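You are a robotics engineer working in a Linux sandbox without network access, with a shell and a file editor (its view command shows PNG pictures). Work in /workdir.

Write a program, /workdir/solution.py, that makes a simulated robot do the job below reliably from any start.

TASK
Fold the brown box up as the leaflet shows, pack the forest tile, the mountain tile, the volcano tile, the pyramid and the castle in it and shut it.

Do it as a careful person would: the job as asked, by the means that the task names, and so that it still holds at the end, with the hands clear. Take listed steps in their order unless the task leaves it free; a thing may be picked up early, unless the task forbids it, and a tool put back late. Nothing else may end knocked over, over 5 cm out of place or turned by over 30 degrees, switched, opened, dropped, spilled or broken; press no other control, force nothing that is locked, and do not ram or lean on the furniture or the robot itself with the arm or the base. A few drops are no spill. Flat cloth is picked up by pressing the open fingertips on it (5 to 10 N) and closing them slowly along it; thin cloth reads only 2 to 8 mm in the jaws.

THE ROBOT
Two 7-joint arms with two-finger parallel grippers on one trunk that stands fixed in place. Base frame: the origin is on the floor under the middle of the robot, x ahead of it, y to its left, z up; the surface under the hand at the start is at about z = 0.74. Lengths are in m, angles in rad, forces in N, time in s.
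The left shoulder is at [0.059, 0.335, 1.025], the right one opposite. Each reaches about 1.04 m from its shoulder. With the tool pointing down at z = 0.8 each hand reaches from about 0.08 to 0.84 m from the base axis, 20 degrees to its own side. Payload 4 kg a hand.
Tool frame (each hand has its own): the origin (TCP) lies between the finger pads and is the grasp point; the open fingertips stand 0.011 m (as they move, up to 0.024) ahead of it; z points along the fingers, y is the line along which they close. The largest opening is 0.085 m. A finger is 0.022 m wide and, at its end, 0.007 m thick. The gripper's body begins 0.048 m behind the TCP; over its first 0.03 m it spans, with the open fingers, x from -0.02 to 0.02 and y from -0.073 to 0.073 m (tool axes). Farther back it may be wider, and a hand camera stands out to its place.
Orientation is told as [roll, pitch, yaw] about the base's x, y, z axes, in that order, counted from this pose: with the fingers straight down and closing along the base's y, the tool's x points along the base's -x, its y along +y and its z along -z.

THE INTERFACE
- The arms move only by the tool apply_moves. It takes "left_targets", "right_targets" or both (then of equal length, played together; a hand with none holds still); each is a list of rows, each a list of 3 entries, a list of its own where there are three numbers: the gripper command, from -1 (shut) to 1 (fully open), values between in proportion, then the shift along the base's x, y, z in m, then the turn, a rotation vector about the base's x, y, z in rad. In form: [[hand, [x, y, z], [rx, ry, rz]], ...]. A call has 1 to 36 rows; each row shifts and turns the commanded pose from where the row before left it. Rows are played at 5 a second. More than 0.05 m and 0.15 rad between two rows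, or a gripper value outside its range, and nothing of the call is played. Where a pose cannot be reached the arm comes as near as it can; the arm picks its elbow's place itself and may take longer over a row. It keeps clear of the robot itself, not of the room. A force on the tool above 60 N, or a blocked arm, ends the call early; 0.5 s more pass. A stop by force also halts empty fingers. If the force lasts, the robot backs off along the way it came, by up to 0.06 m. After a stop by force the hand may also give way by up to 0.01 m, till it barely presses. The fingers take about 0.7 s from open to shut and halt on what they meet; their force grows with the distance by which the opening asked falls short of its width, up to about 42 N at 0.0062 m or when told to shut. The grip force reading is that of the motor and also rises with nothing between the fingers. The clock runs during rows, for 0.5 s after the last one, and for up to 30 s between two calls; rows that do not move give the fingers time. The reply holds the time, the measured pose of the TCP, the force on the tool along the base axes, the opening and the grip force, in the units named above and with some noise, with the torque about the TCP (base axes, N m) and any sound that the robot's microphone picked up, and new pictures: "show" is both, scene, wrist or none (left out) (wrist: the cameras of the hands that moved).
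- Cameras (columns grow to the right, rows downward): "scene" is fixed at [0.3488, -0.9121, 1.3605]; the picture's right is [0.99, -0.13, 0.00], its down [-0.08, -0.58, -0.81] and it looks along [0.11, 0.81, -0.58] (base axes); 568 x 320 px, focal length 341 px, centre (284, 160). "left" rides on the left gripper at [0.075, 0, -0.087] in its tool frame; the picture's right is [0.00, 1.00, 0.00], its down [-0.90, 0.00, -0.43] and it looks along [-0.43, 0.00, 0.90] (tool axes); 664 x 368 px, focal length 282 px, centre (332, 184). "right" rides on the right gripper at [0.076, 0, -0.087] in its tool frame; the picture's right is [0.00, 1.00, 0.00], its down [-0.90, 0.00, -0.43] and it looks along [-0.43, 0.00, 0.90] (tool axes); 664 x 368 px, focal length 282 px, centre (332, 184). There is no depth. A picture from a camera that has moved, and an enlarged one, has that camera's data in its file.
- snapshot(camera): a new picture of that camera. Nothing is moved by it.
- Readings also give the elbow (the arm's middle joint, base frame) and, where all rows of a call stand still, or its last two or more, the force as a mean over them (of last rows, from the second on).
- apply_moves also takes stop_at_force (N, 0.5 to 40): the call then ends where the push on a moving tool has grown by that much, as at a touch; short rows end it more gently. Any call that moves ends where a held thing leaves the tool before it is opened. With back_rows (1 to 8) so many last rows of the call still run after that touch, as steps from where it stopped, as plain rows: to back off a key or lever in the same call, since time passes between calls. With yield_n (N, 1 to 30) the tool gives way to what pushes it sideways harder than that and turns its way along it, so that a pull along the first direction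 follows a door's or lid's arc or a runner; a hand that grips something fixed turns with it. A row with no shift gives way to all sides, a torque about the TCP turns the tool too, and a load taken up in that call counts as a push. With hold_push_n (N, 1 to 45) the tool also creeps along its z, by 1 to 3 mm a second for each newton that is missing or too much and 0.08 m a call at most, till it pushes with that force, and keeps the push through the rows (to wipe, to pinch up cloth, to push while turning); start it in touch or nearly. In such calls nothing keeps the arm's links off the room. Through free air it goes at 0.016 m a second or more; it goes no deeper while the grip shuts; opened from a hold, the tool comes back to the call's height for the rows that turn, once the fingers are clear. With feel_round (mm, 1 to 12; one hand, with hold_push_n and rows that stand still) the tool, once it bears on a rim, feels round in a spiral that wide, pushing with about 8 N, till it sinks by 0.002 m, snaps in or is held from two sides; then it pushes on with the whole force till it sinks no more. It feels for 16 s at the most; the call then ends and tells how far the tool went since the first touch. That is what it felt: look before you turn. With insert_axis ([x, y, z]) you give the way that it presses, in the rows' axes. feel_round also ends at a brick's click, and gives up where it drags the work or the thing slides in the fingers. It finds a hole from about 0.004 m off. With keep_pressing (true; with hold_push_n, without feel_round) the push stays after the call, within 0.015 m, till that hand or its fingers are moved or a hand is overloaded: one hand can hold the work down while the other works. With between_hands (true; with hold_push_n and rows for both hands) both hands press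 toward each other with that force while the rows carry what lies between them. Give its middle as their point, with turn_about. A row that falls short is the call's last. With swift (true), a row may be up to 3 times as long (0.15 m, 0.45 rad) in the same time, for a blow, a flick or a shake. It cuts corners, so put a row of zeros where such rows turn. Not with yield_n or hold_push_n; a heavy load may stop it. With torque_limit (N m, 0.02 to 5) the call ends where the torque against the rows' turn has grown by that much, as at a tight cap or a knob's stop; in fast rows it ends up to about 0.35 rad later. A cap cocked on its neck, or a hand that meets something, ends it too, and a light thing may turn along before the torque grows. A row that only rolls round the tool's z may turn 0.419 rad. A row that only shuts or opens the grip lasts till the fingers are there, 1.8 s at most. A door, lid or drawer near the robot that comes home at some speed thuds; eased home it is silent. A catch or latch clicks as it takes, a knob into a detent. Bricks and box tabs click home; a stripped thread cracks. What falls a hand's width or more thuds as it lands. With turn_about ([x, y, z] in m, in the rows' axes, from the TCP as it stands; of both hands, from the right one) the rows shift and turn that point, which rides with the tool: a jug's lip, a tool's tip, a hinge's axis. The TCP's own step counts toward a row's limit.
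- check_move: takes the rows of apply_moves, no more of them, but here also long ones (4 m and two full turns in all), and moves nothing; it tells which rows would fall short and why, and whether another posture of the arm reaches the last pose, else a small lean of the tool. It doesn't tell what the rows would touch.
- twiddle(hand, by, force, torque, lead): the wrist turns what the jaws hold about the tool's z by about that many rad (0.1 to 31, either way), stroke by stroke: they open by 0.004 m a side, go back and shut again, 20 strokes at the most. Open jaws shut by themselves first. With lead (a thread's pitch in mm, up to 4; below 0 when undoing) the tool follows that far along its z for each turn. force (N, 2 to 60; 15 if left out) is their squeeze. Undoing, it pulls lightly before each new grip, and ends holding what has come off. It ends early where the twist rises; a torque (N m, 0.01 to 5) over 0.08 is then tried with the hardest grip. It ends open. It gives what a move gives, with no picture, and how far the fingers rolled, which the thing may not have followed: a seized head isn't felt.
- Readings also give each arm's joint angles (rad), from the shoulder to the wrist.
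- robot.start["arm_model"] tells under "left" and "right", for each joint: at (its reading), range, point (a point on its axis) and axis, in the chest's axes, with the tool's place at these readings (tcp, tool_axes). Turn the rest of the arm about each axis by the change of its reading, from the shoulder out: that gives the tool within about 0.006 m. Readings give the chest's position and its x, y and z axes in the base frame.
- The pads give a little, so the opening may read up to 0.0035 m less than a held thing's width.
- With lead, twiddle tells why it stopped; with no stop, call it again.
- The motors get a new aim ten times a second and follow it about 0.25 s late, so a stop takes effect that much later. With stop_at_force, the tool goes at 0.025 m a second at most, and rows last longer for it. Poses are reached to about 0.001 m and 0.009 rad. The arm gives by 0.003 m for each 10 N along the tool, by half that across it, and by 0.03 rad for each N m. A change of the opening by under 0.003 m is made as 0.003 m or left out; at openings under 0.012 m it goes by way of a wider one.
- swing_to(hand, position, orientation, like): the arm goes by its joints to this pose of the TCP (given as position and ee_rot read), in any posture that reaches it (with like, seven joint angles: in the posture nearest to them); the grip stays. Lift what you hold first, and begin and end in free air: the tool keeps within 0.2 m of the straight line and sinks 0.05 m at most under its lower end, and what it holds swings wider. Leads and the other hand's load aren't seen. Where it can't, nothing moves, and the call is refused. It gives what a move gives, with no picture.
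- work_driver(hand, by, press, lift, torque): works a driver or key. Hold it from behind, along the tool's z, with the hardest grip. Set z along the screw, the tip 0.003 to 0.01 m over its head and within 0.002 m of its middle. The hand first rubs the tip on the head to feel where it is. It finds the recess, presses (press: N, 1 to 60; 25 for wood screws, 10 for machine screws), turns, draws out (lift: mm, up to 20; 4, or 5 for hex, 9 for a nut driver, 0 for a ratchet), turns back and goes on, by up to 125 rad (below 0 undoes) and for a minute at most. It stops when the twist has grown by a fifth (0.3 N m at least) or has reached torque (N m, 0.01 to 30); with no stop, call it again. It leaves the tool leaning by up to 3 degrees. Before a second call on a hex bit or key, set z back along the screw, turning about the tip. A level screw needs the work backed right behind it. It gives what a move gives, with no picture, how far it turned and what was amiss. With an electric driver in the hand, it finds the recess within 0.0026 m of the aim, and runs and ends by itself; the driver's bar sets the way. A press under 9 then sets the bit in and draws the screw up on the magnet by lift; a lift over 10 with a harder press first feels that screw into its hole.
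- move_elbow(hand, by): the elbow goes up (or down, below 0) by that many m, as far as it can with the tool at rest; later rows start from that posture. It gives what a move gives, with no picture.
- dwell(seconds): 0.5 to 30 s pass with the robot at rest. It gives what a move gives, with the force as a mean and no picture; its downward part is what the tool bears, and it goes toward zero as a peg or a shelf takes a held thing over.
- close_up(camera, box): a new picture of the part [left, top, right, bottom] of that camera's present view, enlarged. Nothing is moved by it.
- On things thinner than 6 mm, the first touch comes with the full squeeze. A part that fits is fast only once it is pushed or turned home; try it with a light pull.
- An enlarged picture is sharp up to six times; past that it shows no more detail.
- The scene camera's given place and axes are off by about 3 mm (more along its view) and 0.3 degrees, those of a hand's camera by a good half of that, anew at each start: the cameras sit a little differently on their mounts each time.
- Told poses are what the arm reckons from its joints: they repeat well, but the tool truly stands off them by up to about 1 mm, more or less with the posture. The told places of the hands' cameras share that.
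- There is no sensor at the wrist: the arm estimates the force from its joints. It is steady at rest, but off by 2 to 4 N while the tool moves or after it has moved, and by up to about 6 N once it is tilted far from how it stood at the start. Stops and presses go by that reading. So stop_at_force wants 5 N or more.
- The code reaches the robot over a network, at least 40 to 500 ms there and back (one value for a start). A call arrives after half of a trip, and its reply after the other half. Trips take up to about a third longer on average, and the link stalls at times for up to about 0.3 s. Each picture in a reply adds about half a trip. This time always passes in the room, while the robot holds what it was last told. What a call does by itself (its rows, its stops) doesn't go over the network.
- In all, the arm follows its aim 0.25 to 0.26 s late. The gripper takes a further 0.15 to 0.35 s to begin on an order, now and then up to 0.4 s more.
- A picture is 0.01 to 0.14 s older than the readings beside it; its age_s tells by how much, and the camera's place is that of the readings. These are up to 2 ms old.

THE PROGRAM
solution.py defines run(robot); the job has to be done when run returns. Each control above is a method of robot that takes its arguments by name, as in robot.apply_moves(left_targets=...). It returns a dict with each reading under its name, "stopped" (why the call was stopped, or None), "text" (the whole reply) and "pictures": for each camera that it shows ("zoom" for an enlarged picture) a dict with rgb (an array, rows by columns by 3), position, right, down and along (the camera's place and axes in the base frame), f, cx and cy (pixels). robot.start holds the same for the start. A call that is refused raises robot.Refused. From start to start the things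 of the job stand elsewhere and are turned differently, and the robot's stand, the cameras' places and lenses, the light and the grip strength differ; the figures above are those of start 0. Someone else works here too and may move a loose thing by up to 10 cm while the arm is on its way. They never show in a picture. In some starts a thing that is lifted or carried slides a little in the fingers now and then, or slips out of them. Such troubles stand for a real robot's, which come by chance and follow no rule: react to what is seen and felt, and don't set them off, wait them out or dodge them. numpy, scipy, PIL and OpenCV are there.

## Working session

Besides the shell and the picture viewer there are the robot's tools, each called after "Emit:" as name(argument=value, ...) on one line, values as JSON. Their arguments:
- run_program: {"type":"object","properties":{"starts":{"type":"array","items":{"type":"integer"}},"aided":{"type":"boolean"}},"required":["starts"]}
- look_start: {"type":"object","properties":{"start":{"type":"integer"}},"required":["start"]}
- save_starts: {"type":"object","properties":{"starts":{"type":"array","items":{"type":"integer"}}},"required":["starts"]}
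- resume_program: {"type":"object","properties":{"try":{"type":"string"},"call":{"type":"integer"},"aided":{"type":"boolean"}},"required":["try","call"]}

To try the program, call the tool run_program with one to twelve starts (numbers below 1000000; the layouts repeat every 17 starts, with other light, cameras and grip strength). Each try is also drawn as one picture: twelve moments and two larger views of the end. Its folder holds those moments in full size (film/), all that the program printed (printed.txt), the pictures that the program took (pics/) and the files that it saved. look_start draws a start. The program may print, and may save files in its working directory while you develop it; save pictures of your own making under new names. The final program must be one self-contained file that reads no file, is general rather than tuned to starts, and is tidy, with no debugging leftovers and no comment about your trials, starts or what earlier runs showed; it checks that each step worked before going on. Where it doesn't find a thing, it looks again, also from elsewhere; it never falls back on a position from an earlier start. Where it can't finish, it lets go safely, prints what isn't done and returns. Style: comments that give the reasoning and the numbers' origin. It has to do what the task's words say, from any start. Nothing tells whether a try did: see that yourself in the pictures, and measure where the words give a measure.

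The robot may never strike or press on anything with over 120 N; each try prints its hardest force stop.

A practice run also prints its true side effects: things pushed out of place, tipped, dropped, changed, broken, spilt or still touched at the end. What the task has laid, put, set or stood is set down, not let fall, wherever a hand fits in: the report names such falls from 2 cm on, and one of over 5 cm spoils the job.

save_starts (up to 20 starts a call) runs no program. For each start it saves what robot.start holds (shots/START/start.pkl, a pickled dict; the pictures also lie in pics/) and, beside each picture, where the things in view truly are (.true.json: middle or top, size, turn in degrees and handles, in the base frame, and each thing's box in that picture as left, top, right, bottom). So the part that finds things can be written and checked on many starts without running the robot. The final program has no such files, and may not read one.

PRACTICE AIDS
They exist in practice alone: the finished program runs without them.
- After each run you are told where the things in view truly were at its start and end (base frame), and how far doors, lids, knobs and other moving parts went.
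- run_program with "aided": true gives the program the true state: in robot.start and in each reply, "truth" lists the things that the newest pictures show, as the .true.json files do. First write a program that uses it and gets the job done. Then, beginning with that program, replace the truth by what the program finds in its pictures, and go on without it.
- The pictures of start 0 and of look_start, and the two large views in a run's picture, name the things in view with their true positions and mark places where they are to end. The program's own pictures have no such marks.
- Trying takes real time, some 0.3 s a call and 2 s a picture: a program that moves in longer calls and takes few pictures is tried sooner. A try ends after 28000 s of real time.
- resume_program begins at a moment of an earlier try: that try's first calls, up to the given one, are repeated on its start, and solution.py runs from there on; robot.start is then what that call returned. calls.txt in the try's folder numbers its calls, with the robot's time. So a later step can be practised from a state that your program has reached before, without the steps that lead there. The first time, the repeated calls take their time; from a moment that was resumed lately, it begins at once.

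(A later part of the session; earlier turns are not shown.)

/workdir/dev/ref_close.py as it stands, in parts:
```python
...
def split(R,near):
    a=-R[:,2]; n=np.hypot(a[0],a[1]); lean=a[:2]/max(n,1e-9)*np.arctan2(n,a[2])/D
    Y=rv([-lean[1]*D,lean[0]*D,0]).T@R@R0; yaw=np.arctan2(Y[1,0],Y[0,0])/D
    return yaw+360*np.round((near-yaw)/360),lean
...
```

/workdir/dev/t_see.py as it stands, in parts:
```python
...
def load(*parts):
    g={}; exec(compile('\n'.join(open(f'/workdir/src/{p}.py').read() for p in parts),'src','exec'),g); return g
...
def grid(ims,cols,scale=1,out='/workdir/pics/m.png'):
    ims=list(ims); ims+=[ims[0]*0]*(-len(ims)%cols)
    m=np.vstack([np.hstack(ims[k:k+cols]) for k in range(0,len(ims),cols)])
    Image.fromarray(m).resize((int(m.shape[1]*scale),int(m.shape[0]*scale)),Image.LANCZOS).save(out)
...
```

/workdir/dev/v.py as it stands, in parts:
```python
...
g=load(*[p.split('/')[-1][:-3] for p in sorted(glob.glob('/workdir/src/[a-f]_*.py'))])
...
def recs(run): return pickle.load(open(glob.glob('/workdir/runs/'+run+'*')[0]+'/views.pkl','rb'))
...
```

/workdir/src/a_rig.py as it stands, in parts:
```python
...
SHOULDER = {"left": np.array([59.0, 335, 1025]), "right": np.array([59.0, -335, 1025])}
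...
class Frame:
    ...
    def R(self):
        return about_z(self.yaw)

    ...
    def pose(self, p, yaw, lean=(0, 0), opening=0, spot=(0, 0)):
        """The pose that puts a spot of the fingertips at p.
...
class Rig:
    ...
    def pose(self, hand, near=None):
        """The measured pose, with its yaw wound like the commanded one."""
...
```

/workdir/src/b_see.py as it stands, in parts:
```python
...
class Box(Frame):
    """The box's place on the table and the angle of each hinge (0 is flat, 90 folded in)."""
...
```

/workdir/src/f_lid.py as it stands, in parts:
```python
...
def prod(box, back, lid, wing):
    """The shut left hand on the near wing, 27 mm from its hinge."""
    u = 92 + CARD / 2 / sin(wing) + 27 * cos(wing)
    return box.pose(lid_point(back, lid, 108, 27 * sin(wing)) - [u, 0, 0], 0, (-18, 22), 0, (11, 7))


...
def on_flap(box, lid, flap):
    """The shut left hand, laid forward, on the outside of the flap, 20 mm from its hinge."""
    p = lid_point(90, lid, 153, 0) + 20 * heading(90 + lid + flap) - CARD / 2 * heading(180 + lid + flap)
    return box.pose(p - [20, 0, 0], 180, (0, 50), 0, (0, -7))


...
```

Emit:
run_program(starts=[101,102,115,109], aided=true)

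```text
start 101: the program ran to its end; ended at 973 s after 515 calls; force stops 0; side effects: none; picture: runs/071_start101/film.png
truly, at the start (base frame, m): brown box middle [0.392, -0.079, 0.741], turned 164.0 degrees; forest tile middle [0.335, 0.368, 0.756], turned 73.0 degrees; brown box inside top [0.392, -0.081, 0.743], turned 164.0 degrees; mountain tile middle [0.311, 0.287, 0.756], turned 73.0 degrees; volcano tile middle [0.286, 0.205, 0.756], turned 73.0 degrees; pyramid middle [0.401, 0.307, 0.756], turned 73.0 degrees; castle middle [0.375, 0.221, 0.756], turned 73.0 degrees; brown box front wall middle [0.421, 0.023, 0.741], turned to -0.0 degrees (shut 90.0, open 0.0); brown box left front ear middle [0.538, -0.008, 0.741], turned to -0.0 degrees (shut 90.0, open 0.0); brown box wall top middle [0.429, 0.05, 0.741], turned to -0.0 degrees (shut 90.0, open 0.0); brown box left side middle [0.509, -0.112, 0.741], turned to 0.0 degrees (shut 90.0, open 0.0); brown box inner wall middle [0.436, 0.077, 0.741], turned to 0.0 degrees (shut 90.0, open 0.0); flannel middle [0.576, 0.451, 0.756], its own corners [[0.692, 0.5, 0.741], [0.628, 0.417, 0.741], [0.497, 0.382, 0.741], [0.502, 0.531, 0.741]], 33% lying open; brown box right front ear middle [0.305, 0.057, 0.741], turned to -0.0 degrees (shut 90.0, open 0.0); brown box back wall middle [0.363, -0.181, 0.741], turned to -0.0 degrees (shut 90.0, open 0.0); brown box right side middle [0.276, -0.046, 0.741], turned to 0.0 degrees (shut 90.0, open 0.0)
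truly, at the end (base frame, m): brown box middle [0.465, -0.012, 0.741], turned -180.0 degrees; brown box inside top [0.465, -0.013, 0.743], turned -180.0 degrees; mountain tile middle [0.311, 0.287, 0.756], turned 73.0 degrees; volcano tile middle [0.286, 0.205, 0.756], turned 73.0 degrees; pyramid middle [0.4, 0.307, 0.756], turned 73.0 degrees; castle middle [0.375, 0.221, 0.756], turned 73.0 degrees; brown box lid flap middle [0.466, -0.187, 0.917], turned to 93.7 degrees (shut 90.0, open 0.0); brown box lid middle [0.466, -0.167, 0.842], turned to 15.8 degrees (shut 90.0, open 0.0); brown box right lid wing middle [0.362, -0.156, 0.852], turned to 51.0 degrees (shut 90.0, open 0.0); brown box left lid wing middle [0.569, -0.155, 0.852], turned to 52.6 degrees (shut 90.0, open 0.0); brown box wall top middle [0.465, 0.067, 0.791], turned to 81.7 degrees (shut 90.0, open 0.0); brown box inner wall middle [0.465, 0.063, 0.767], turned to 97.3 degrees (shut 90.0, open 0.0); brown box front wall middle [0.465, 0.07, 0.766], turned to 89.5 degrees (shut 90.0, open 0.0); brown box left front ear middle [0.533, 0.067, 0.767], turned to 89.6 degrees (shut 90.0, open 0.0); brown box right front ear middle [0.397, 0.066, 0.767], turned to 89.6 degrees (shut 90.0, open 0.0); brown box left side middle [0.562, -0.011, 0.766], turned to 88.8 degrees (shut 90.0, open 0.0)
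truly, parts that move: brown box front wall turns from 90 (shut) to 0 (open) degrees: -0 at the start, -0.2 to 90.7 on the way, 89.5 at the end; brown box left front ear turns from 90 (shut) to 0 (open) degrees: -0 at the start, -27.9 to 148.1 on the way, 89.6 at the end; brown box wall top turns from 90 (shut) to 0 (open) degrees: -0 at the start, -0.2 to 82.2 on the way, 81.7 at the end; brown box left side turns from 90 (shut) to 0 (open) degrees: 0 at the start, 0 to 146.6 on the way, 88.8 at the end; brown box inner wall turns from 90 (shut) to 0 (open) degrees: 0 at the start, 0 to 130.3 on the way, 97.3 at the end; brown box right front ear turns from 90 (shut) to 0 (open) degrees: -0 at the start, -28.5 to 148.6 on the way, 89.6 at the end; brown box back wall turns from 90 (shut) to 0 (open) degrees: -0 at the start, -1.1 to 45.1 on the way, 44.1 at the end; brown box right side turns from 90 (shut) to 0 (open) degrees: 0 at the start, 0 to 146.9 on the way, 88.8 at the end
  MISHAP #357 the mountain tile could not be packed @<module>/run/attempt/pack_tiles/pack_tile
  MISHAP #432 the mountain tile could not be packed @<module>/run/attempt/pack_tiles/pack_tile
  MISHAP #509 the mountain tile could not be packed @<module>/run/attempt/pack_tiles/pack_tile
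FAILED in pack_tiles #515 Trouble('the mountain tile could not be packed')

start 102: the program ran to its end; ended at 636 s after 253 calls; force stops 0; side effects: none; picture: runs/071_start102/film.png
truly, at the start (base frame, m): brown box middle [0.485, -0.185, 0.741], turned -180.0 degrees; forest tile middle [0.307, 0.087, 0.756], turned -167.0 degrees; brown box inside top [0.485, -0.186, 0.743], turned -180.0 degrees; mountain tile middle [0.39, 0.106, 0.756], turned -167.0 degrees; volcano tile middle [0.473, 0.124, 0.756], turned -167.0 degrees; pyramid middle [0.329, 0.174, 0.756], turned -167.0 degrees; castle middle [0.417, 0.193, 0.756], turned -167.0 degrees; brown box front wall middle [0.485, -0.078, 0.741], turned to -0.0 degrees (shut 90.0, open 0.0); brown box left side middle [0.606, -0.184, 0.741], turned to 0.0 degrees (shut 90.0, open 0.0); brown box wall top middle [0.485, -0.051, 0.741], turned to -0.0 degrees (shut 90.0, open 0.0); brown box left front ear middle [0.606, -0.077, 0.741], turned to -0.0 degrees (shut 90.0, open 0.0); box leaflet middle [0.749, -0.215, 0.873], turned -84.0 degrees; brown box inner wall middle [0.485, -0.023, 0.741], turned to -0.0 degrees (shut 90.0, open 0.0); brown box back wall middle [0.485, -0.291, 0.741], turned to -0.0 degrees (shut 90.0, open 0.0); brown box right side middle [0.364, -0.185, 0.741], turned to 0.0 degrees (shut 90.0, open 0.0); brown box left back ear middle [0.606, -0.29, 0.741], turned to 0.0 degrees (shut 90.0, open 0.0)
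truly, at the end (base frame, m): brown box middle [0.455, -0.2, 0.741], turned -174.0 degrees; forest tile middle [0.307, 0.087, 0.756], turned -167.0 degrees; brown box inside top [0.455, -0.201, 0.743], turned -174.0 degrees; mountain tile middle [0.39, 0.106, 0.756], turned -167.0 degrees; volcano tile middle [0.473, 0.124, 0.756], turned -167.0 degrees; pyramid middle [0.329, 0.174, 0.756], turned -167.0 degrees; castle middle [0.417, 0.193, 0.756], turned -167.0 degrees; brown box lid flap middle [0.474, -0.373, 0.916], turned to 97.6 degrees (shut 90.0, open 0.0); brown box lid middle [0.472, -0.354, 0.842], turned to 15.9 degrees (shut 90.0, open 0.0); brown box left lid wing middle [0.574, -0.331, 0.852], turned to 51.6 degrees (shut 90.0, open 0.0); brown box right lid wing middle [0.362, -0.365, 0.846], turned to 7.2 degrees (shut 90.0, open 0.0); brown box wall top middle [0.446, -0.122, 0.791], turned to 82.3 degrees (shut 90.0, open 0.0); brown box inner wall middle [0.447, -0.125, 0.767], turned to 96.8 degrees (shut 90.0, open 0.0); brown box front wall middle [0.446, -0.118, 0.766], turned to 89.5 degrees (shut 90.0, open 0.0); brown box left front ear middle [0.514, -0.114, 0.767], turned to 89.6 degrees (shut 90.0, open 0.0); brown box right front ear middle [0.379, -0.129, 0.767], turned to 89.6 degrees (shut 90.0, open 0.0)
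truly, parts that move: brown box front wall turns from 90 (shut) to 0 (open) degrees: -0 at the start, -0.2 to 90.6 on the way, 89.5 at the end; brown box left side turns from 90 (shut) to 0 (open) degrees: 0 at the start, 0 to 146.6 on the way, 88.8 at the end; brown box wall top turns from 90 (shut) to 0 (open) degrees: -0 at the start, -0.1 to 82.7 on the way, 82.3 at the end; brown box left front ear turns from 90 (shut) to 0 (open) degrees: -0 at the start, -27.9 to 147.6 on the way, 89.6 at the end; brown box inner wall turns from 90 (shut) to 0 (open) degrees: -0 at the start, -0 to 130.3 on the way, 96.8 at the end; brown box back wall turns from 90 (shut) to 0 (open) degrees: -0 at the start, -0.2 to 45 on the way, 44.2 at the end; brown box right side turns from 90 (shut) to 0 (open) degrees: 0 at the start, 0 to 146.6 on the way, 88.8 at the end; brown box left back ear turns from 90 (shut) to 0 (open) degrees: 0 at the start, -27.9 to 148.2 on the way, 86.3 at the end
  MISHAP #237 a hand ran into something: stopped in row 25 (left hand): the arm was blocked (forearm on something outside); the commanded pose is now the measured o @pack_tile/find_tile/views_from/stand/travel
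  MISHAP #242 a hand did not get where it was sent @pack_tile/find_tile/views_from/stand/travel
  MISHAP #249 a hand did not get where it was sent @pack_tile/find_tile/views_from/stand/travel
FAILED in pack_tiles #253 Trouble('a hand did not get where it was sent')

start 115: the program ran to its end; ended at 906 s after 376 calls; force stops 0; side effects: none; picture: runs/071_start115/film.png
truly, at the start (base frame, m): brown box middle [0.548, -0.238, 0.741], turned 178.0 degrees; forest tile middle [0.51, 0.067, 0.756], turned 163.0 degrees; brown box inside top [0.548, -0.24, 0.743], turned 178.0 degrees; mountain tile middle [0.591, 0.042, 0.756], turned 163.0 degrees; volcano tile middle [0.672, 0.016, 0.756], turned 163.0 degrees; pyramid middle [0.571, 0.131, 0.756], turned 163.0 degrees; castle middle [0.657, 0.105, 0.756], turned 163.0 degrees; brown box right side middle [0.427, -0.234, 0.741], turned to 0.0 degrees (shut 90.0, open 0.0); brown box right back ear middle [0.424, -0.34, 0.741], turned to 0.0 degrees (shut 90.0, open 0.0); tile board middle [0.603, 0.08, 0.743], turned -107.0 degrees; brown box back wall middle [0.545, -0.344, 0.741], turned to -0.0 degrees (shut 90.0, open 0.0); brown box right front ear middle [0.431, -0.127, 0.741], turned to -0.0 degrees (shut 90.0, open 0.0); brown box front wall middle [0.552, -0.132, 0.741], turned to -0.0 degrees (shut 90.0, open 0.0); brown box right lid wing middle [0.431, -0.445, 0.741], turned to 0.0 degrees (shut 90.0, open 0.0); brown box lid middle [0.542, -0.445, 0.741], turned to 0.0 degrees (shut 90.0, open 0.0); brown box wall top middle [0.553, -0.104, 0.741], turned to -0.0 degrees (shut 90.0, open 0.0)
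truly, at the end (base frame, m): brown box middle [0.561, -0.13, 0.741], turned -176.0 degrees; brown box inside top [0.561, -0.132, 0.743], turned -176.0 degrees; brown box wall top middle [0.555, -0.052, 0.791], turned to 81.9 degrees (shut 90.0, open 0.0); brown box lid middle [0.561, -0.134, 0.787], turned to 92.1 degrees (shut 90.0, open 0.0); brown box inner wall middle [0.555, -0.055, 0.767], turned to 97.1 degrees (shut 90.0, open 0.0); brown box front wall middle [0.555, -0.048, 0.766], turned to 89.5 degrees (shut 90.0, open 0.0); brown box back wall middle [0.566, -0.211, 0.766], turned to 90.5 degrees (shut 90.0, open 0.0); brown box lid flap middle [0.556, -0.062, 0.764], turned to 97.1 degrees (shut 90.0, open 0.0); brown box right lid wing middle [0.468, -0.139, 0.768], turned to 87.8 degrees (shut 90.0, open 0.0); brown box right side middle [0.464, -0.137, 0.766], turned to 89.5 degrees (shut 90.0, open 0.0); brown box left lid wing middle [0.653, -0.126, 0.768], turned to 87.8 degrees (shut 90.0, open 0.0); brown box left side middle [0.657, -0.123, 0.766], turned to 89.5 degrees (shut 90.0, open 0.0); brown box left front ear middle [0.622, -0.047, 0.766], turned to 89.6 degrees (shut 90.0, open 0.0); tile board middle [0.603, 0.078, 0.743], turned -107.0 degrees; box leaflet middle [0.922, -0.179, 0.873], turned -99.0 degrees
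truly, parts that move: brown box right side turns from 90 (shut) to 0 (open) degrees: 0 at the start, 0 to 149.2 on the way, 89.5 at the end; brown box right back ear turns from 90 (shut) to 0 (open) degrees: 0 at the start, -38.9 to 148.1 on the way, 90 at the end; brown box back wall turns from 90 (shut) to 0 (open) degrees: -0 at the start, -1.2 to 90.5 on the way, 90.5 at the end; brown box right front ear turns from 90 (shut) to 0 (open) degrees: -0 at the start, -38.9 to 148 on the way, 89.6 at the end; brown box front wall turns from 90 (shut) to 0 (open) degrees: -0 at the start, -0.2 to 90.6 on the way, 89.5 at the end; brown box right lid wing turns from 90 (shut) to 0 (open) degrees: 0 at the start, 0 to 102.9 on the way, 87.8 at the end; brown box lid turns from 90 (shut) to 0 (open) degrees: 0 at the start, -0.2 to 92.1 on the way, 92.1 at the end; brown box wall top turns from 90 (shut) to 0 (open) degrees: -0 at the start, -0.2 to 82.5 on the way, 81.9 at the end
done t=905 fw 90 wt 82 iw 97 bw 90 lid 92 flap 97 fs 90 ffe 90 fbe 90 fW 88 ns 89 nfe 90 nbe 90 nW 88

start 109: the program ran to its end; ended at 809 s after 390 calls; force stops 0; side effects: none; picture: runs/071_start109/film.png
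truly, at the start (base frame, m): brown box middle [0.572, -0.273, 0.741], turned -171.0 degrees; forest tile middle [0.789, 0.134, 0.756], turned 0.0 degrees; brown box inside top [0.572, -0.274, 0.743], turned -171.0 degrees; mountain tile middle [0.704, 0.135, 0.756], turned 0.0 degrees; volcano tile middle [0.619, 0.135, 0.756], turned 0.0 degrees; pyramid middle [0.748, 0.054, 0.756], turned 0.0 degrees; castle middle [0.658, 0.055, 0.756], turned 0.0 degrees; brown box front wall middle [0.556, -0.168, 0.741], turned to -0.0 degrees (shut 90.0, open 0.0); brown box right front ear middle [0.436, -0.185, 0.741], turned to -0.0 degrees (shut 90.0, open 0.0); brown box wall top middle [0.551, -0.14, 0.741], turned to -0.0 degrees (shut 90.0, open 0.0); brown box right side middle [0.452, -0.291, 0.741], turned to 0.0 degrees (shut 90.0, open 0.0); brown box inner wall middle [0.547, -0.113, 0.741], turned to 0.0 degrees (shut 90.0, open 0.0); brown box left front ear middle [0.675, -0.148, 0.741], turned to -0.0 degrees (shut 90.0, open 0.0); tile board middle [0.703, 0.095, 0.743], turned 90.0 degrees; brown box back wall middle [0.588, -0.378, 0.741], turned to -0.0 degrees (shut 90.0, open 0.0); brown box right back ear middle [0.468, -0.396, 0.741], turned to 0.0 degrees (shut 90.0, open 0.0)
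truly, at the end (base frame, m): brown box middle [0.563, -0.089, 0.741], turned -177.0 degrees; brown box inside top [0.563, -0.091, 0.743], turned -177.0 degrees; brown box wall top middle [0.559, -0.011, 0.791], turned to 81.2 degrees (shut 90.0, open 0.0); brown box lid middle [0.563, -0.094, 0.787], turned to 92.1 degrees (shut 90.0, open 0.0); brown box inner wall middle [0.559, -0.015, 0.767], turned to 97.8 degrees (shut 90.0, open 0.0); brown box back wall middle [0.566, -0.171, 0.766], turned to 90.5 degrees (shut 90.0, open 0.0); brown box front wall middle [0.559, -0.008, 0.766], turned to 89.5 degrees (shut 90.0, open 0.0); brown box lid flap middle [0.56, -0.021, 0.764], turned to 97.6 degrees (shut 90.0, open 0.0); brown box right lid wing middle [0.47, -0.096, 0.768], turned to 87.8 degrees (shut 90.0, open 0.0); brown box right side middle [0.466, -0.094, 0.766], turned to 89.5 degrees (shut 90.0, open 0.0); brown box left lid wing middle [0.655, -0.088, 0.768], turned to 87.8 degrees (shut 90.0, open 0.0); brown box left side middle [0.659, -0.085, 0.766], turned to 89.5 degrees (shut 90.0, open 0.0); brown box left front ear middle [0.627, -0.008, 0.766], turned to 89.6 degrees (shut 90.0, open 0.0); tile board middle [0.713, 0.09, 0.743], turned 90.0 degrees; box leaflet middle [0.92, -0.299, 0.873], turned -98.0 degrees
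truly, parts that move: brown box front wall turns from 90 (shut) to 0 (open) degrees: -0 at the start, -0.2 to 90.6 on the way, 89.5 at the end; brown box right front ear turns from 90 (shut) to 0 (open) degrees: -0 at the start, -29.5 to 148 on the way, 89.6 at the end; brown box wall top turns from 90 (shut) to 0 (open) degrees: -0 at the start, -0.1 to 81.7 on the way, 81.2 at the end; brown box right side turns from 90 (shut) to 0 (open) degrees: 0 at the start, 0 to 147.1 on the way, 89.5 at the end; brown box inner wall turns from 90 (shut) to 0 (open) degrees: 0 at the start, 0 to 130.5 on the way, 97.8 at the end; brown box left front ear turns from 90 (shut) to 0 (open) degrees: -0 at the start, -27.9 to 147.6 on the way, 89.6 at the end; brown box back wall turns from 90 (shut) to 0 (open) degrees: -0 at the start, -0.6 to 90.5 on the way, 90.5 at the end; brown box right back ear turns from 90 (shut) to 0 (open) degrees: 0 at the start, -29.4 to 148.5 on the way, 90 at the end
  MISHAP #372 the flap did not go in @<module>/run/attempt/shut_lid/look_at_lid
done t=808 fw 90 wt 81 iw 98 bw 90 lid 92 flap 98 fs 90 ffe 90 fbe 90 fW 88 ns 90 nfe 90 nbe 90 nW 88
```

```bash
cd /workdir; ./L 071_start101 "== pack_tiles" | head -40 | cut -c1-230; echo; ./L 071_start102 "== crease_lid" | head -70
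```

```text
== pack_tiles #267 t=586
     #268 l F[ 0.3 -0.5  0.5] e[-2.8  0.6 -1.5] w85.2
  hex #270 l | mou 0.05 455,-215 -23 z16 | vol 0.19 2,0 2 z16 | pyr 0.06 0,2 2 z16 | cas 0.17 1,1 2 z16 
  hex #272 l | mou 0.04 -123,-402 -13 z16 | pyr 0.15 -0,2 2 z16 | cas 0.16 0,3 -3 z16 
  hex #274 l | for 0.17 3,0 2 z16 | mou 0.13 64,-66 2 z16 | vol 0.15 2,3 -3 z16 | pyr 0.13 2,2 2 z16 
  hex #276 l | for 0.16 2,1 2 z16 | mou 0.08 2,1 2 z16 | pyr 0.17 2,0 2 z16 
  look #282 [465.3 -12.2   0.2] err [ 0.3 -0.2  0.2] bw 46/? lid 13/? flap 98/94 fW 52/? nW 50/51
  hex #289 l | for 0.15 1,1 0 z13 
  hex #292 l | vol 0.19 0,2 2 z16 | pyr 0.18 2,2 2 z16 | cas 0.19 1,1 2 z16 
  hex #295 l | mou 0.05 0,1 2 z16 | vol 0.19 0,2 2 z16 | pyr 0.06 2,2 2 z16 | cas 0.17 1,1 2 z16 
  hex #297 l | for 0.16 1,0 0 z13 | mou 0.05 1,3 2 z16 | pyr 0.16 2,2 2 z16 | cas 0.16 0,1 -3 z16 
  hex #299 l | mou 0.13 64,-66 2 z16 | vol 0.15 2,3 2 z16 | pyr 0.13 2,2 2 z16 
  hex #301 l | vol 0.19 2,2 2 z16 | pyr 0.18 2,2 2 z16 | cas 0.19 1,1 2 z16 
  hex #304 l | mou 0.05 -1,1 2 z16 | vol 0.19 2,2 2 z16 | pyr 0.06 234,130 7 z16 | cas 0.17 1,1 2 z16 
  hex #306 l | for 0.15 1,0 0 z13 | mou 0.05 1,1 2 z16 | pyr 0.16 1,2 2 z16 | cas 0.16 0,3 2 z16 
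  hex #308 l | mou 0.13 64,-66 2 z16 | vol 0.15 4,3 2 z16 | pyr 0.13 2,2 2 z16 
  hex #310 l | vol 0.19 2,2 2 z16 | pyr 0.18 2,2 2 z16 | cas 0.19 1,1 2 z16 
  hex #313 l | mou 0.05 0,1 2 z16 | vol 0.19 2,2 2 z16 | pyr 0.06 2,2 2 z16 | cas 0.17 1,1 2 z16 
  hex #315 l | for 0.16 1,0 0 z13 | mou 0.06 1,3 2 z16 | pyr 0.15 1,2 2 z16 | cas 0.17 0,1 -3 z16 
  hex #317 l | mou 0.13 64,-66 2 z16 | vol 0.15 4,3 2 z16 | pyr 0.13 2,2 2 z16 
  hex #319 l | vol 0.19 2,2 2 z16 | pyr 0.18 2,2 2 z16 | cas 0.19 1,1 2 z16 
  hex #322 l | mou 0.05 455,-215 -23 z16 | vol 0.19 2,2 2 z16 | pyr 0.06 206,140 -18 z16 | cas 0.17 1,1 2 z16 
  hex #324 l | for 0.16 1,0 0 z13 | mou 0.06 1,3 2 z16 | pyr 0.16 2,2 2 z16 | cas 0.16 0,1 -3 z16 
  hex #326 l | mou 0.13 64,-66 2 z16 | vol 0.15 2,3 2 z16 | pyr 0.13 2,2 2 z16 
  hex #328 l | vol 0.19 0,2 2 z16 | pyr 0.18 2,2 2 z16 | cas 0.19 1,1 2 z16 
  hex #331 l | mou 0.06 -1,1 -3 z16 | vol 0.19 2,0 2 z16 | pyr 0.06 237,130 -23 z16 | cas 0.17 1,1 2 z16 
  hex #333 l | for 0.16 1,2 0 z13 | mou 0.04 1,1 2 z16 | pyr 0.16 2,2 2 z16 | cas 0.17 0,1 -3 z16 
  hex #335 l | mou 0.13 64,-66 2 z16 | vol 0.14 2,3 -3 z16 | pyr 0.13 2,2 2 z16 
  hex #337 l | vol 0.19 0,2 2 z16 | pyr 0.18 2,2 2 z16 | cas 0.19 1,1 2 z16 
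  hex #340 l | mou 0.05 0,1 2 z16 | vol 0.19 2,2 2 z16 | pyr 0.06 206,140 -28 z16 | cas 0.17 1,1 2 z16 
  hex #342 l | for 0.16 1,0 0 z13 | mou 0.05 1,3 2 z16 | pyr 0.15 2,2 2 z16 | cas 0.16 0,1 -3 z16 
  hex #344 l | mou 0.13 64,-66 2 z16 | vol 0.14 2,2 2 z16 | pyr 0.13 2,2 2 z16 
  hex #346 l | vol 0.19 2,2 2 z16 | pyr 0.18 2,2 2 z16 | cas 0.19 1,1 2 z16 
  hex #350 l | mou 0.05 455,-215 -23 z16 | vol 0.19 2,0 2 z16 | pyr 0.06 237,131 -23 z16 | cas 0.17 1,1 2 z16 
  hex #352 l | for 0.16 1,0 0 z13 | mou 0.06 1,1 2 z16 | pyr 0.15 2,1 -3 z16 | cas 0.17 0,1 -3 z16 
  hex #354 l | mou 0.12 64,-66 2 z16 | vol 0.14 2,3 2 z16 | pyr 0.13 1,2 2 z16 
  hex #356 l | vol 0.19 0,2 2 z16 | pyr 0.18 2,2 2 z16 | cas 0.19 1,1 2 z16 
  MISHAP #357 the mountain tile could not be packed @<module>/run/attempt/pack_tiles/pack_tile
  hex #363 l | mou 0.05 0,1 2 z16 | vol 0.19 2,0 2 z16 | pyr 0.06 230,131 12 z16 | cas 0.17 1,1 2 z16 
  hex #365 l | for 0.15 1,0 0 z13 | mou 0.06 1,3 2 z16 | pyr 0.16 1,2 2 z16 | cas 0.17 0,1 -3 z16 

== crease_lid #161 t=398
  look #164 [ 460.6 -209.1    5.7] err [ 0.6 -0.1 -0.3]
     #167 l F[-0.1  2.  26.7] e[ 5.9 -7.7 29.5] w0.0
  look #168 [ 460.8 -209.4    5.7] err [ 0.8 -0.4 -0.3]
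     #170 r F[9.6 1.1 5.6] e[8.8 0.1 6.7] w62.1
     #171 r F[13.2  1.2  3.6] e[10.9  0.5  6.9] w62.3
     #172 r F[11.2 -1.8  4.2] e[ 9.5 -0.6  6.1] w62.3
     #175 r F[4.7 0.6 0.2] e[ 4.1 -0.1  2.5] w60.9
     #176 r F[ 4.9 -0.4  1.6] e[ 4.3 -0.5  2.6] w60.9
  look #180 [ 460.4 -209.9    5.4] err [ 0.4 -0.9  0.4] fW 53/52
     #182 r F[-14.9  -1.4   8. ] e[-7.   0.3  1.1] w62.9
     #183 r F[-14.6  -1.1   4.1] e[-6.4  0.2  0.1] w62.3
  look #192 [ 464.6 -208.8    6.2] err [ 0.6 -0.8  0.2] fW 53/52 nW 49/7
     #194 r F[ 0.4 -9.8 10.7] e[ 4.6 -8.4  6. ] w48.7
     #195 r F[  0.5 -13.    8.6] e[  4.3 -11.1   4.5] w49.3
     #196 r F[  2.8 -12.7   8. ] e[ 4.8 -9.   5.8] w48.7
     #199 GAP 12 (row 13/14) end 12
     #200 GAP 11 (row 0/1) end 11
     #200 r F[-0.4 -3.1  2.7] e[ 3.2 -0.1  0.6] w46.7
     #201 GAP 11 (row 0/1) end 11
     #201 r F[ 0.5 -1.3  1.9] e[3.5 0.6 0.6] w46.4
     #203 GAP 12 (row 0/11) end 102
  look #206 [ 465.  -206.9    6.2] err [2.  0.1 0.2] flap 102/99 fW 53/52 nW 49/7
== raise_lid #209 t=512
  look #211 [ 457.4 -202.8    6. ] err [ 0.4 -0.8 -0. ] flap 102/? fW 53/? nW 49/?
     #214 l F[ 1.  -0.3 26. ] e[ 3.6 -5.2 19.6] w0.0
  look #216 [ 456.6 -203.1    6. ] err [-0.4 -1.1  0. ] flap 102/? fW 53/? nW 49/?
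  look #226 [ 458.3 -204.1    6.1] err [ 1.3 -1.1  0.1] bw 15/? lid 5/? flap 102/? fW 53/? nW 49/?
  look #234 [ 458.2 -203.9    6.1] err [ 1.2 -0.9  0.1] bw 47/45 lid 13/? flap 102/? fW 52/? nW 49/?
== pack_tiles #236 t=600
   #237 the left forearm leant on something, up to 69 N / hardest press of base, trunk or arm so far: 68 N / stopped in row 25 (left hand): the arm was blocked (forearm on something outside); the comm
  MISHAP #237 a hand ran into something: stopped in row 25 (left hand): the arm was blocked (forearm on something outside); the commanded pose is now the measured o @pack_tile/find_tile/views_from/sta
   #239 hardest press of base, trunk or arm so far: 68 N
   #240 left hand out of reach, approached as far as the arm can: row 7 (row 7: joint 6, 7 at its end (1 is at the shoulder); short by 0.02 m and 0.017 rad) / hardest press of base, trunk or arm so fa
     #240 l F[ 1.7 -1.3 -1.6] e[ -40.  -206.1    4.7] w85.3
   #241 left hand out of reach, approached as far as the arm can: row 1 (row 1: joint 6, 7 at its end (1 is at the shoulder); short by 0.024 m and 0.017 rad) / hardest press of base, trunk or arm so f
     #241 l F[ 1.3 -1.1 -0.2] e[ -40.1 -194.8    5. ] w85.3
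   #242 left hand out of reach, approached as far as the arm can: row 1 (row 1: joint 6, 7 at its end (1 is at the shoulder); short by 0.03 m and 0.035 rad) / hardest press of base, trunk or arm so fa
     #242 l F[ 1.1  0.9 -2.3] e[ -39.8 -185.7    4.2] w85.3
  MISHAP #242 a hand did not get where it was sent @pack_tile/find_tile/views_from/stand/travel
   #244 hardest press of base, trunk or arm so far: 68 N
   #245 hardest press of base, trunk or arm so far: 68 N
   #246 hardest press of base, trunk or arm so far: 68 N
   #247 left hand out of reach, approached as far as the arm can: row 7 (row 7: joint 6, 7 at its end (1 is at the shoulder); short by 0.02 m and 0.017 rad) / hardest press of base, trunk or arm so fa
     #247 l F[ 1.7 -1.3 -2. ] e[ -41.2 -206.3    5.2] w85.3
   #248 left hand out of reach, approached as far as the arm can: row 1 (row 1: joint 6, 7 at its end (1 is at the shoulder); short by 0.024 m and 0.017 rad) / hardest press of base, trunk or arm so f
     #248 l F[ 1.2 -1.7 -1.8] e[ -40.8 -195.2    4.3] w85.3
   #249 left hand out of reach, approached as far as the arm can: row 1 (row 1: joint 6, 7 at its end (1 is at the shoulder); short by 0.031 m and 0.035 rad) / hardest press of base, trunk or arm so f
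     #249 l F[ 0.5 -0.9 -0.7] e[ -40.  -185.1    4.5] w85.3
  MISHAP #249 a hand did not get where it was sent @pack_tile/find_tile/views_from/stand/travel
   #251 hardest press of base, trunk or arm so far: 68 N
   #252 hardest press of base, trunk or arm so far: 68 N
   #253 hardest press of base, trunk or arm so far: 68 N
Traceback (most recent call last):
<run_path>.Trouble: a hand did not get where it was sent

FAILED in pack_tiles #253 Trouble('a hand did not get where it was sent')
```

```bash
cd /workdir; ls runs/071_start102 runs/071_start102/film; sed -n 232,240p runs/071_start102/calls.txt | cut -c1-200; cat > dev/j.py <<'E'
from v import *
for r in recs(sys.argv[1]):
    if int(sys.argv[2])<=r['n']<=int(sys.argv[3]):
        p=r['reply']; print(r['n'],*['%s %s e%s'%(h[0],np.array(p[h+'_joint angles'])*57.3,np.array(p[h+'_elbow'])*1000) for h in g['HANDS']])
E
cd dev; python3 j.py 071_start102 0 260 | cut -c1-200 | awk 'NR%2==0'
```

```text
runs/071_start102:
calls.txt
film
film.png
log.txt
pics
printed.txt
solution.py
states.pkl
views.pkl

runs/071_start102/film:
00_0s.png
01_28s.png
02_51s.png
03_75s.png
04_118s.png
05_167s.png
06_216s.png
07_273s.png
08_341s.png
09_409s.png
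10_509s.png
11_636s.png
232 592.0 s apply_moves
233 596.0 s apply_moves
234 596.4 s snapshot
235 598.3 s apply_moves
236 599.8 s apply_moves
237 606.4 s apply_moves
238 607.8 s dwell
239 614.2 s apply_moves
240 616.7 s apply_moves
3 l [  9.5  21.6 -29.8  78.2  10.6  83.  141.2] e[ 211.1  311.  1417.1] r [ -1.2  17.7 -18.3  81.7   5.5  81.5  73.1] e[ 185.9 -338.  1426. ]
6 l [ 21.5  22.8 -11.8  73.8   4.5  84.1  57.1] e[ 211.9  276.  1413.1] r [-3.9 31.5  3.5 59.  -1.9 89.8  7. ] e[ 279.1 -350.  1383.1]
9 l [  48.1   25.7   24.9   70.4  -10.4   86.  -114.6] e[ 188.   195.9 1403. ] r [  8.4  17.4  21.5  82.   -6.4  81.9 -77. ] e[ 187.  -317.  1426.1]
13 l [  7.4  48.2 -44.5  90.7   7.4  28.5  49.5] e[ 368.9  297.  1307.9] r [ -3.4  28.7  17.4 100.8 -21.   57.1 -57.9] e[ 263. -348. 1393.]
15 l [  7.4  48.2 -44.5  90.7   7.4  28.5  49.5] e[ 368.9  297.  1307.9] r [ -3.4  28.7  17.4 100.8 -21.   57.1 -57.9] e[ 263. -348. 1393.]
23 l [  6.6  42.1 -42.9 102.5   4.4  19.1  45.2] e[ 337.8  305.1 1339.9] r [ -0.2  27.3  17.3 103.3 -20.8  56.  -55.6] e[ 255. -336. 1398.]
27 l [  8.3  48.9 -40.4 102.8   7.   13.2  47.2] e[ 371.9  292.  1304.9] r [ 21.9  23.3  19.9 104.5  -9.8  53.9 -82.6] e[ 218.9 -273.  1410.2]
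45 l [  9.7  56.5 -37.3 105.1  10.1   2.9  49.1] e[ 405.   278.1 1260.1] r [ 22.9  23.6  21.2 104.6 -10.7  53.7 -82. ] e[ 218.9 -269.2 1409.1]
60 l [  9.7  56.5 -37.2 105.   10.1   2.7  49. ] e[ 405.   278.1 1260.1] r [ 24.2  23.3  22.8 105.4 -11.1  53.4 -82.2] e[ 216.2 -266.1 1409.8]
85 l [ 39.6  38.9 -13.4 107.9   7.    2.5  30.4] e[ 266.1  166.2 1352.9] r [ 20.2  23.2  17.5 104.7  -8.8  53.3 -83.7] e[ 218.9 -278.1 1410.7]
105 l [  63.6   40.5   35.    78.8  -23.6   67.9 -121.6] e[ 188.9   86.2 1342. ] r [-19.9  37.  -24.6 110.3 -16.8  39.   18.4] e[ 294.  -421.  1361.9]
150 l [  63.    39.6   33.6   79.6  -23.    67.6 -122.2] e[ 188.8   92.  1346.9] r [ 27.5  23.1  25.4 105.9 -12.2  53.3 -80.5] e[ 212.1 -257.9 1410.9]
153 l [  8.4  40.2 -38.2 102.4  -7.4  20.5  57.5] e[ 326.8  297.  1349.1] r [  4.1  26.9  22.4 105.  -23.6  55.7 -54.3] e[ 252.9 -321.8 1399.1]
160 l [ 20.8  41.5 -30.1  94.8  -9.9  22.   52.7] e[ 321.  238. 1342.] r [ -4.4  29.9  21.7  99.6 -22.8  59.5 -47.1] e[ 271.2 -352.  1388.1]
164 l [ 51.5  60.6   0.1  58.5 -37.4  33.8 -30.6] e[ 292.2   46.  1231. ] r [ -1.4  28.4  26.2  97.5 -14.6  57.4 -51.1] e[ 262.9 -341.  1393. ]
180 l [ 48.   66.6  -7.7  61.9 -39.8  23.  -21.2] e[ 322.1   47.1 1192.9] r [ -1.5  28.4  26.   97.3 -14.4  57.5 -51.3] e[ 262.9 -341.1 1393.1]
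206 l [ 47.8  66.5  -7.4  61.9 -39.8  22.8 -21.2] e[ 323.2   47.8 1192.9] r [-27.8  29.8 -18.9  99.8  11.8  52.5  99.9] e[ 241.2 -432.  1391. ]
216 l [ 32.3  52.9 -23.7  99.  -80.5  -6.1 -55.4] e[ 344.9  157.1 1281. ] r [ -0.6  28.   26.5  98.5 -14.8  56.8 -51.8] e[ 260.  -338.  1395.1]
234 l [ 32.3  52.9 -23.8  98.9 -80.3  -6.1 -55.5] e[ 346.   156.  1281.1] r [-41.6  13.8  -5.5 113.1 -23.4  77.2 141.9] e[ 131.1 -399.9 1434.1]
```

View /workdir/runs/071_start102/film.png

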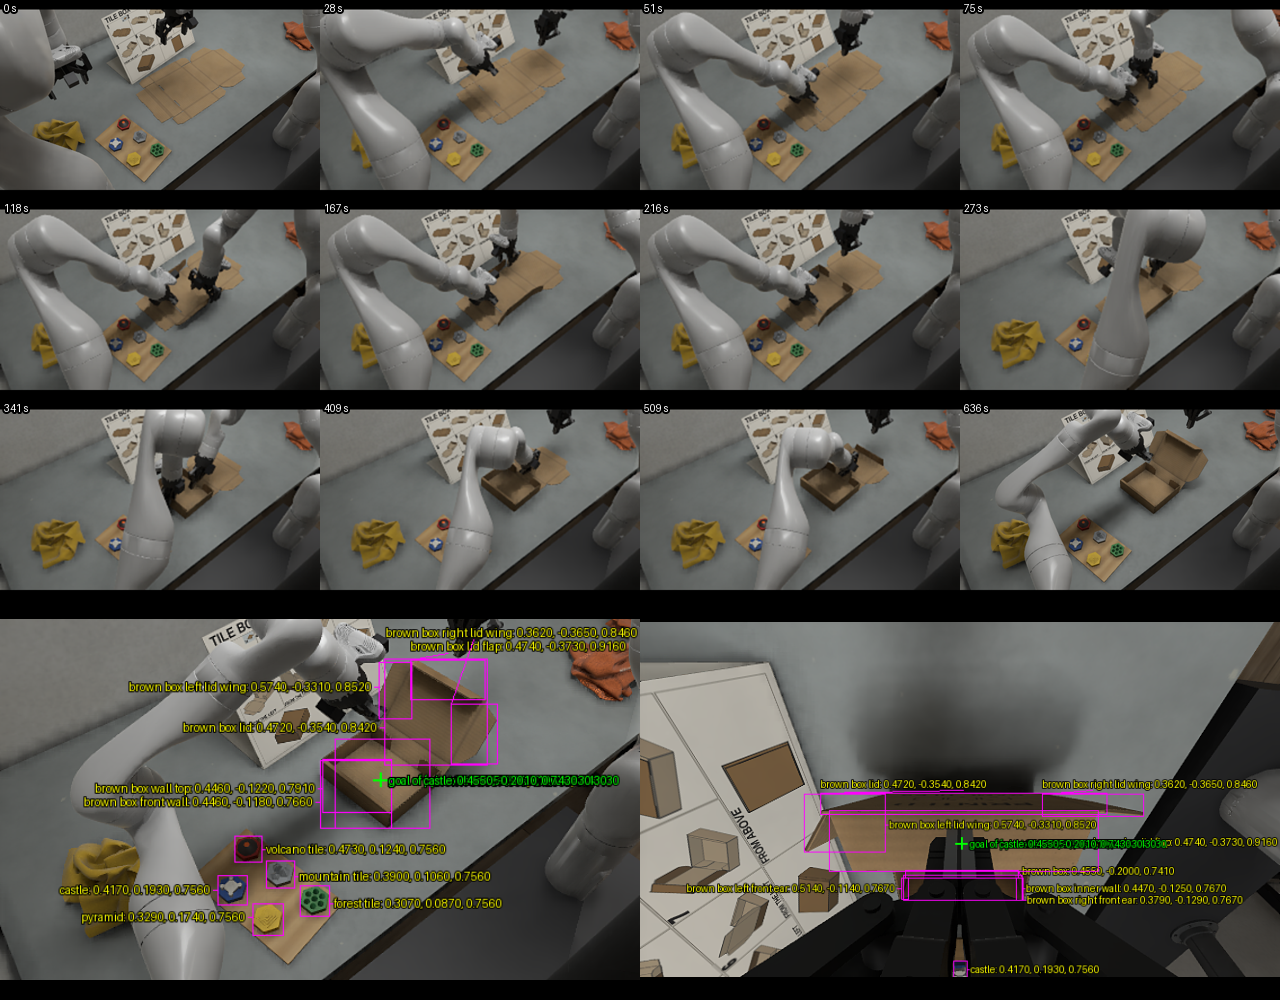

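```bash
cd /workdir/dev; cat > t_sing.py <<'E'
from v import *
G=type('G',(),g)
def top_elbow(hand,w):
    s=G.SHOULDER[hand]; d=w-s; L=np.linalg.norm(d); d/=L; a=(L*L+420.8**2-314.5**2)/(2*L); up=G.UP-d*d[2]; up/=np.linalg.norm(up)
    return s+a*d+np.sqrt(max(420.8**2-a*a,0))*up
def q6(hand,q):
    f=q.wrist-top_elbow(hand,q.wrist); f/=np.linalg.norm(f); z=q.R[:,2]
    side=np.cross(f,z)@np.r_[f[:2],0]   # which side the tool passes
    return np.degrees(np.arccos(f@z))*np.sign(side)
P={'floor':G.floor_spot,'aside':G.aside_spot,'head1':lambda b:b.pose([0,160,3],90,(0,12)),'roll':lambda b:b.pose([0,177,9],180,(0,25)),'head2':lambda b:b.pose([0,12,3],90,(0,26)),
'lid':G.lid_spot,'middle':G.middle_spot,'middle+':lambda b:b.pose([0,22,3],270,(6,30)),'prod':lambda b:G.prod(b,58,27,100),'prod2':lambda b:G.prod(b,90,63,100),'prodhi':lambda b:b.pose([-170,90,170],0,(-18,22)),'onflap':lambda b:G.on_flap(b,77,120),'onflap35':lambda b:b.pose([-20,110,150],180,(0,38))}
B=[(x,y,a) for x,y,a in((430,-250,10),(430,-100,10),(460,-200,6),(460,15,6),(430,15,10),(500,-140,3),(560,-240,3),(560,-90,3),(460,-200,-10))]
print('         ',*['%4d,%4d,%3d'%b for b in B])
for n,f in P.items(): print('%-9s'%n,*['%13.0f'%q6('left',f(G.Box(*b))) for b in B])
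E
python3 t_sing.py; for r in 071_start101 071_start115 071_start109 065_start67; do python3 j.py $r 0 999 | awk '{gsub(/[][]/," "); if ($8<22) printf "%s:%d/%d ", $1,$7,$8}'; echo; done; python3 - <<'E'
import pickle
s=pickle.load(open('/workdir/shots/0/start.pkl','rb')); import numpy as np; print(np.degrees(s['arm_model']['left']['range']))
E
```

```text
           430,-250, 10  430,-100, 10  460,-200,  6  460,  15,  6  430,  15, 10  500,-140,  3  560,-240,  3  560, -90,  3  460,-200,-10
floor               -18           -27           -25           -33           -32           -31           -35           -37           -38
aside                 1           -17            -6           -26           -29           -12           -16           -17           -17
head1               -28           -19           -29           -23           -17           -33           -46           -38           -40
roll                -16           -21           -23           -29           -25           -30           -36           -37           -38
head2               -23           -18           -26           -25           -21           -30           -43           -36           -38
lid                 -26           -20           -27           -28           -25           -31           -55           -37           -38
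middle               -5           -14           -10           -22           -24           -16           -24           -22           -22
middle+             -27           -27           -32           -34           -30           -38           -49           -45           -46
prod                 47            29            38            16            19            30            45            27            28
prod2                24            12            15            10            13             7            20            -5            -7
prodhi               33            24            24            12            18            16            24           -15           -15
onflap              -37           -48           -41           -50           -50           -45           -41           -48           -49
onflap35            -23           -32           -32           -46           -42           -41           -43           -49           -49
49:7/17 54:11/6 66:11/6 67:11/6 79:11/6 81:11/6 105:7/-1 110:10/-16 201:-40/11 213:-40/11 225:-40/11 237:-40/11 243:-71/20 248:-107/19 258:-107/19 265:-108/19 
84:11/19 90:13/6 224:-52/15 235:-52/15 242:-52/15 
85:15/19 90:17/6 225:-53/15 235:-53/15 243:-53/15 
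48:9/17 53:13/7 66:13/7 68:13/7 81:13/7 83:13/7 107:8/0 113:14/-16 197:-36/20 201:-35/9 213:-35/10 225:-35/9 238:-35/9 243:-69/17 248:-66/-14 258:-66/-14 265:-66/-14 
[[-175.00021824  175.00021824]
 [-125.99972169  125.99972169]
 [-175.00021824  175.00021824]
 [   2.00019566  145.00014809]
 [-175.00021824  175.00021824]
 [-117.0002736   117.0002736 ]
 [-175.00021824  175.00021824]]
```

```bash
cd /workdir/dev; python3 v.py 071_start102 180,192 1 2; grep -n "^   #18[0-9]\|^   #19[0-2]" ../runs/071_start102/log.txt | cut -c1-200
```

```text
180 right [ 0.6 -0.3  2.7 -0.  -0.1 -0. ] [ 460.3 -210.     5.4] 0.98 [0.46, -0.209, 0.742]
192 right [ 0.6 -0.3  2.7 -0.  -0.1 -0. ] [ 464.6 -208.8    6.2] 0.87 [0.464, -0.208, 0.742]
```

View /workdir/pics/m.png

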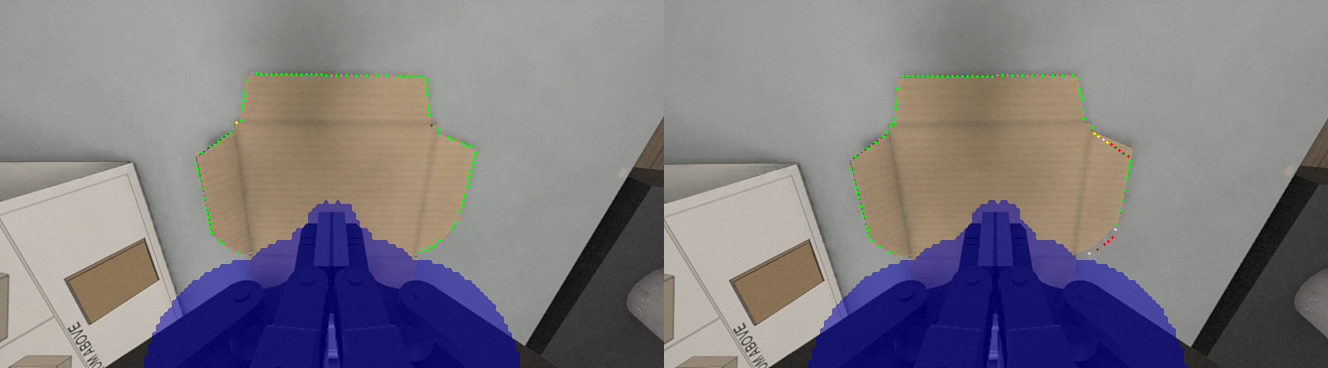

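```bash
cd /workdir/dev; cat > im.py <<'E'
"im.py run n1,n2 [scale cols]: raw recorded pictures"
from v import *
R=recs(sys.argv[1]); ims=[]
for n in map(int,sys.argv[2].split(',')):
    r=[r for r in R if r['n']<=n][-1]; ims.append((255*(r['picture']['rgb']/255)**(1/1.3)).astype('u1'))
grid(ims,int(sys.argv[4]) if len(sys.argv)>4 else 2,float(sys.argv[3]) if len(sys.argv)>3 else 1)
E
python3 im.py 071_start101 270,272,274,276 1 2; cat t_tile.py
```

```text
from v import *
from lay import truth
def test(v,T,tag,mid=(520,170),span=300):
    t=time.time(); F=g['hexagons'](v,mid,span,17); o=tag+' '
    for n,(s,f) in F.items():
        if n not in T: o+='| %.3f  --  '%s; continue
        c=np.array(T[n]['centre'])*1000; p=v.project(c); vis=g['sample'](v.clear,p[None,None]+np.array([[[a,b] for a in(-22,22) for b in (-22,22)]])).min()>.9
        d=np.hypot(f.x-c[0],f.y-c[1])
        o+='| %.3f %s%3.0f %3.0f '%(s,' ' if vis else 'h',d,g['wrap'](f.yaw-T[n]['yaw']-30,60))
    print(o,'%.1fs'%(time.time()-t))
if __name__=='__main__':
  for i in range(17):
    st=pickle.load(open(f'shots/{i}/start.pkl','rb')); v=views_of(g,st,{'left':np.zeros(6)},['left'])[0]
    test(v,truth(i),'%2d'%i)
  for run in('054_start34','054_start37','054_start47'):
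    for r in recs(run)[:5:2]: test(rec_view(r),r['T'],run[-2:])
```

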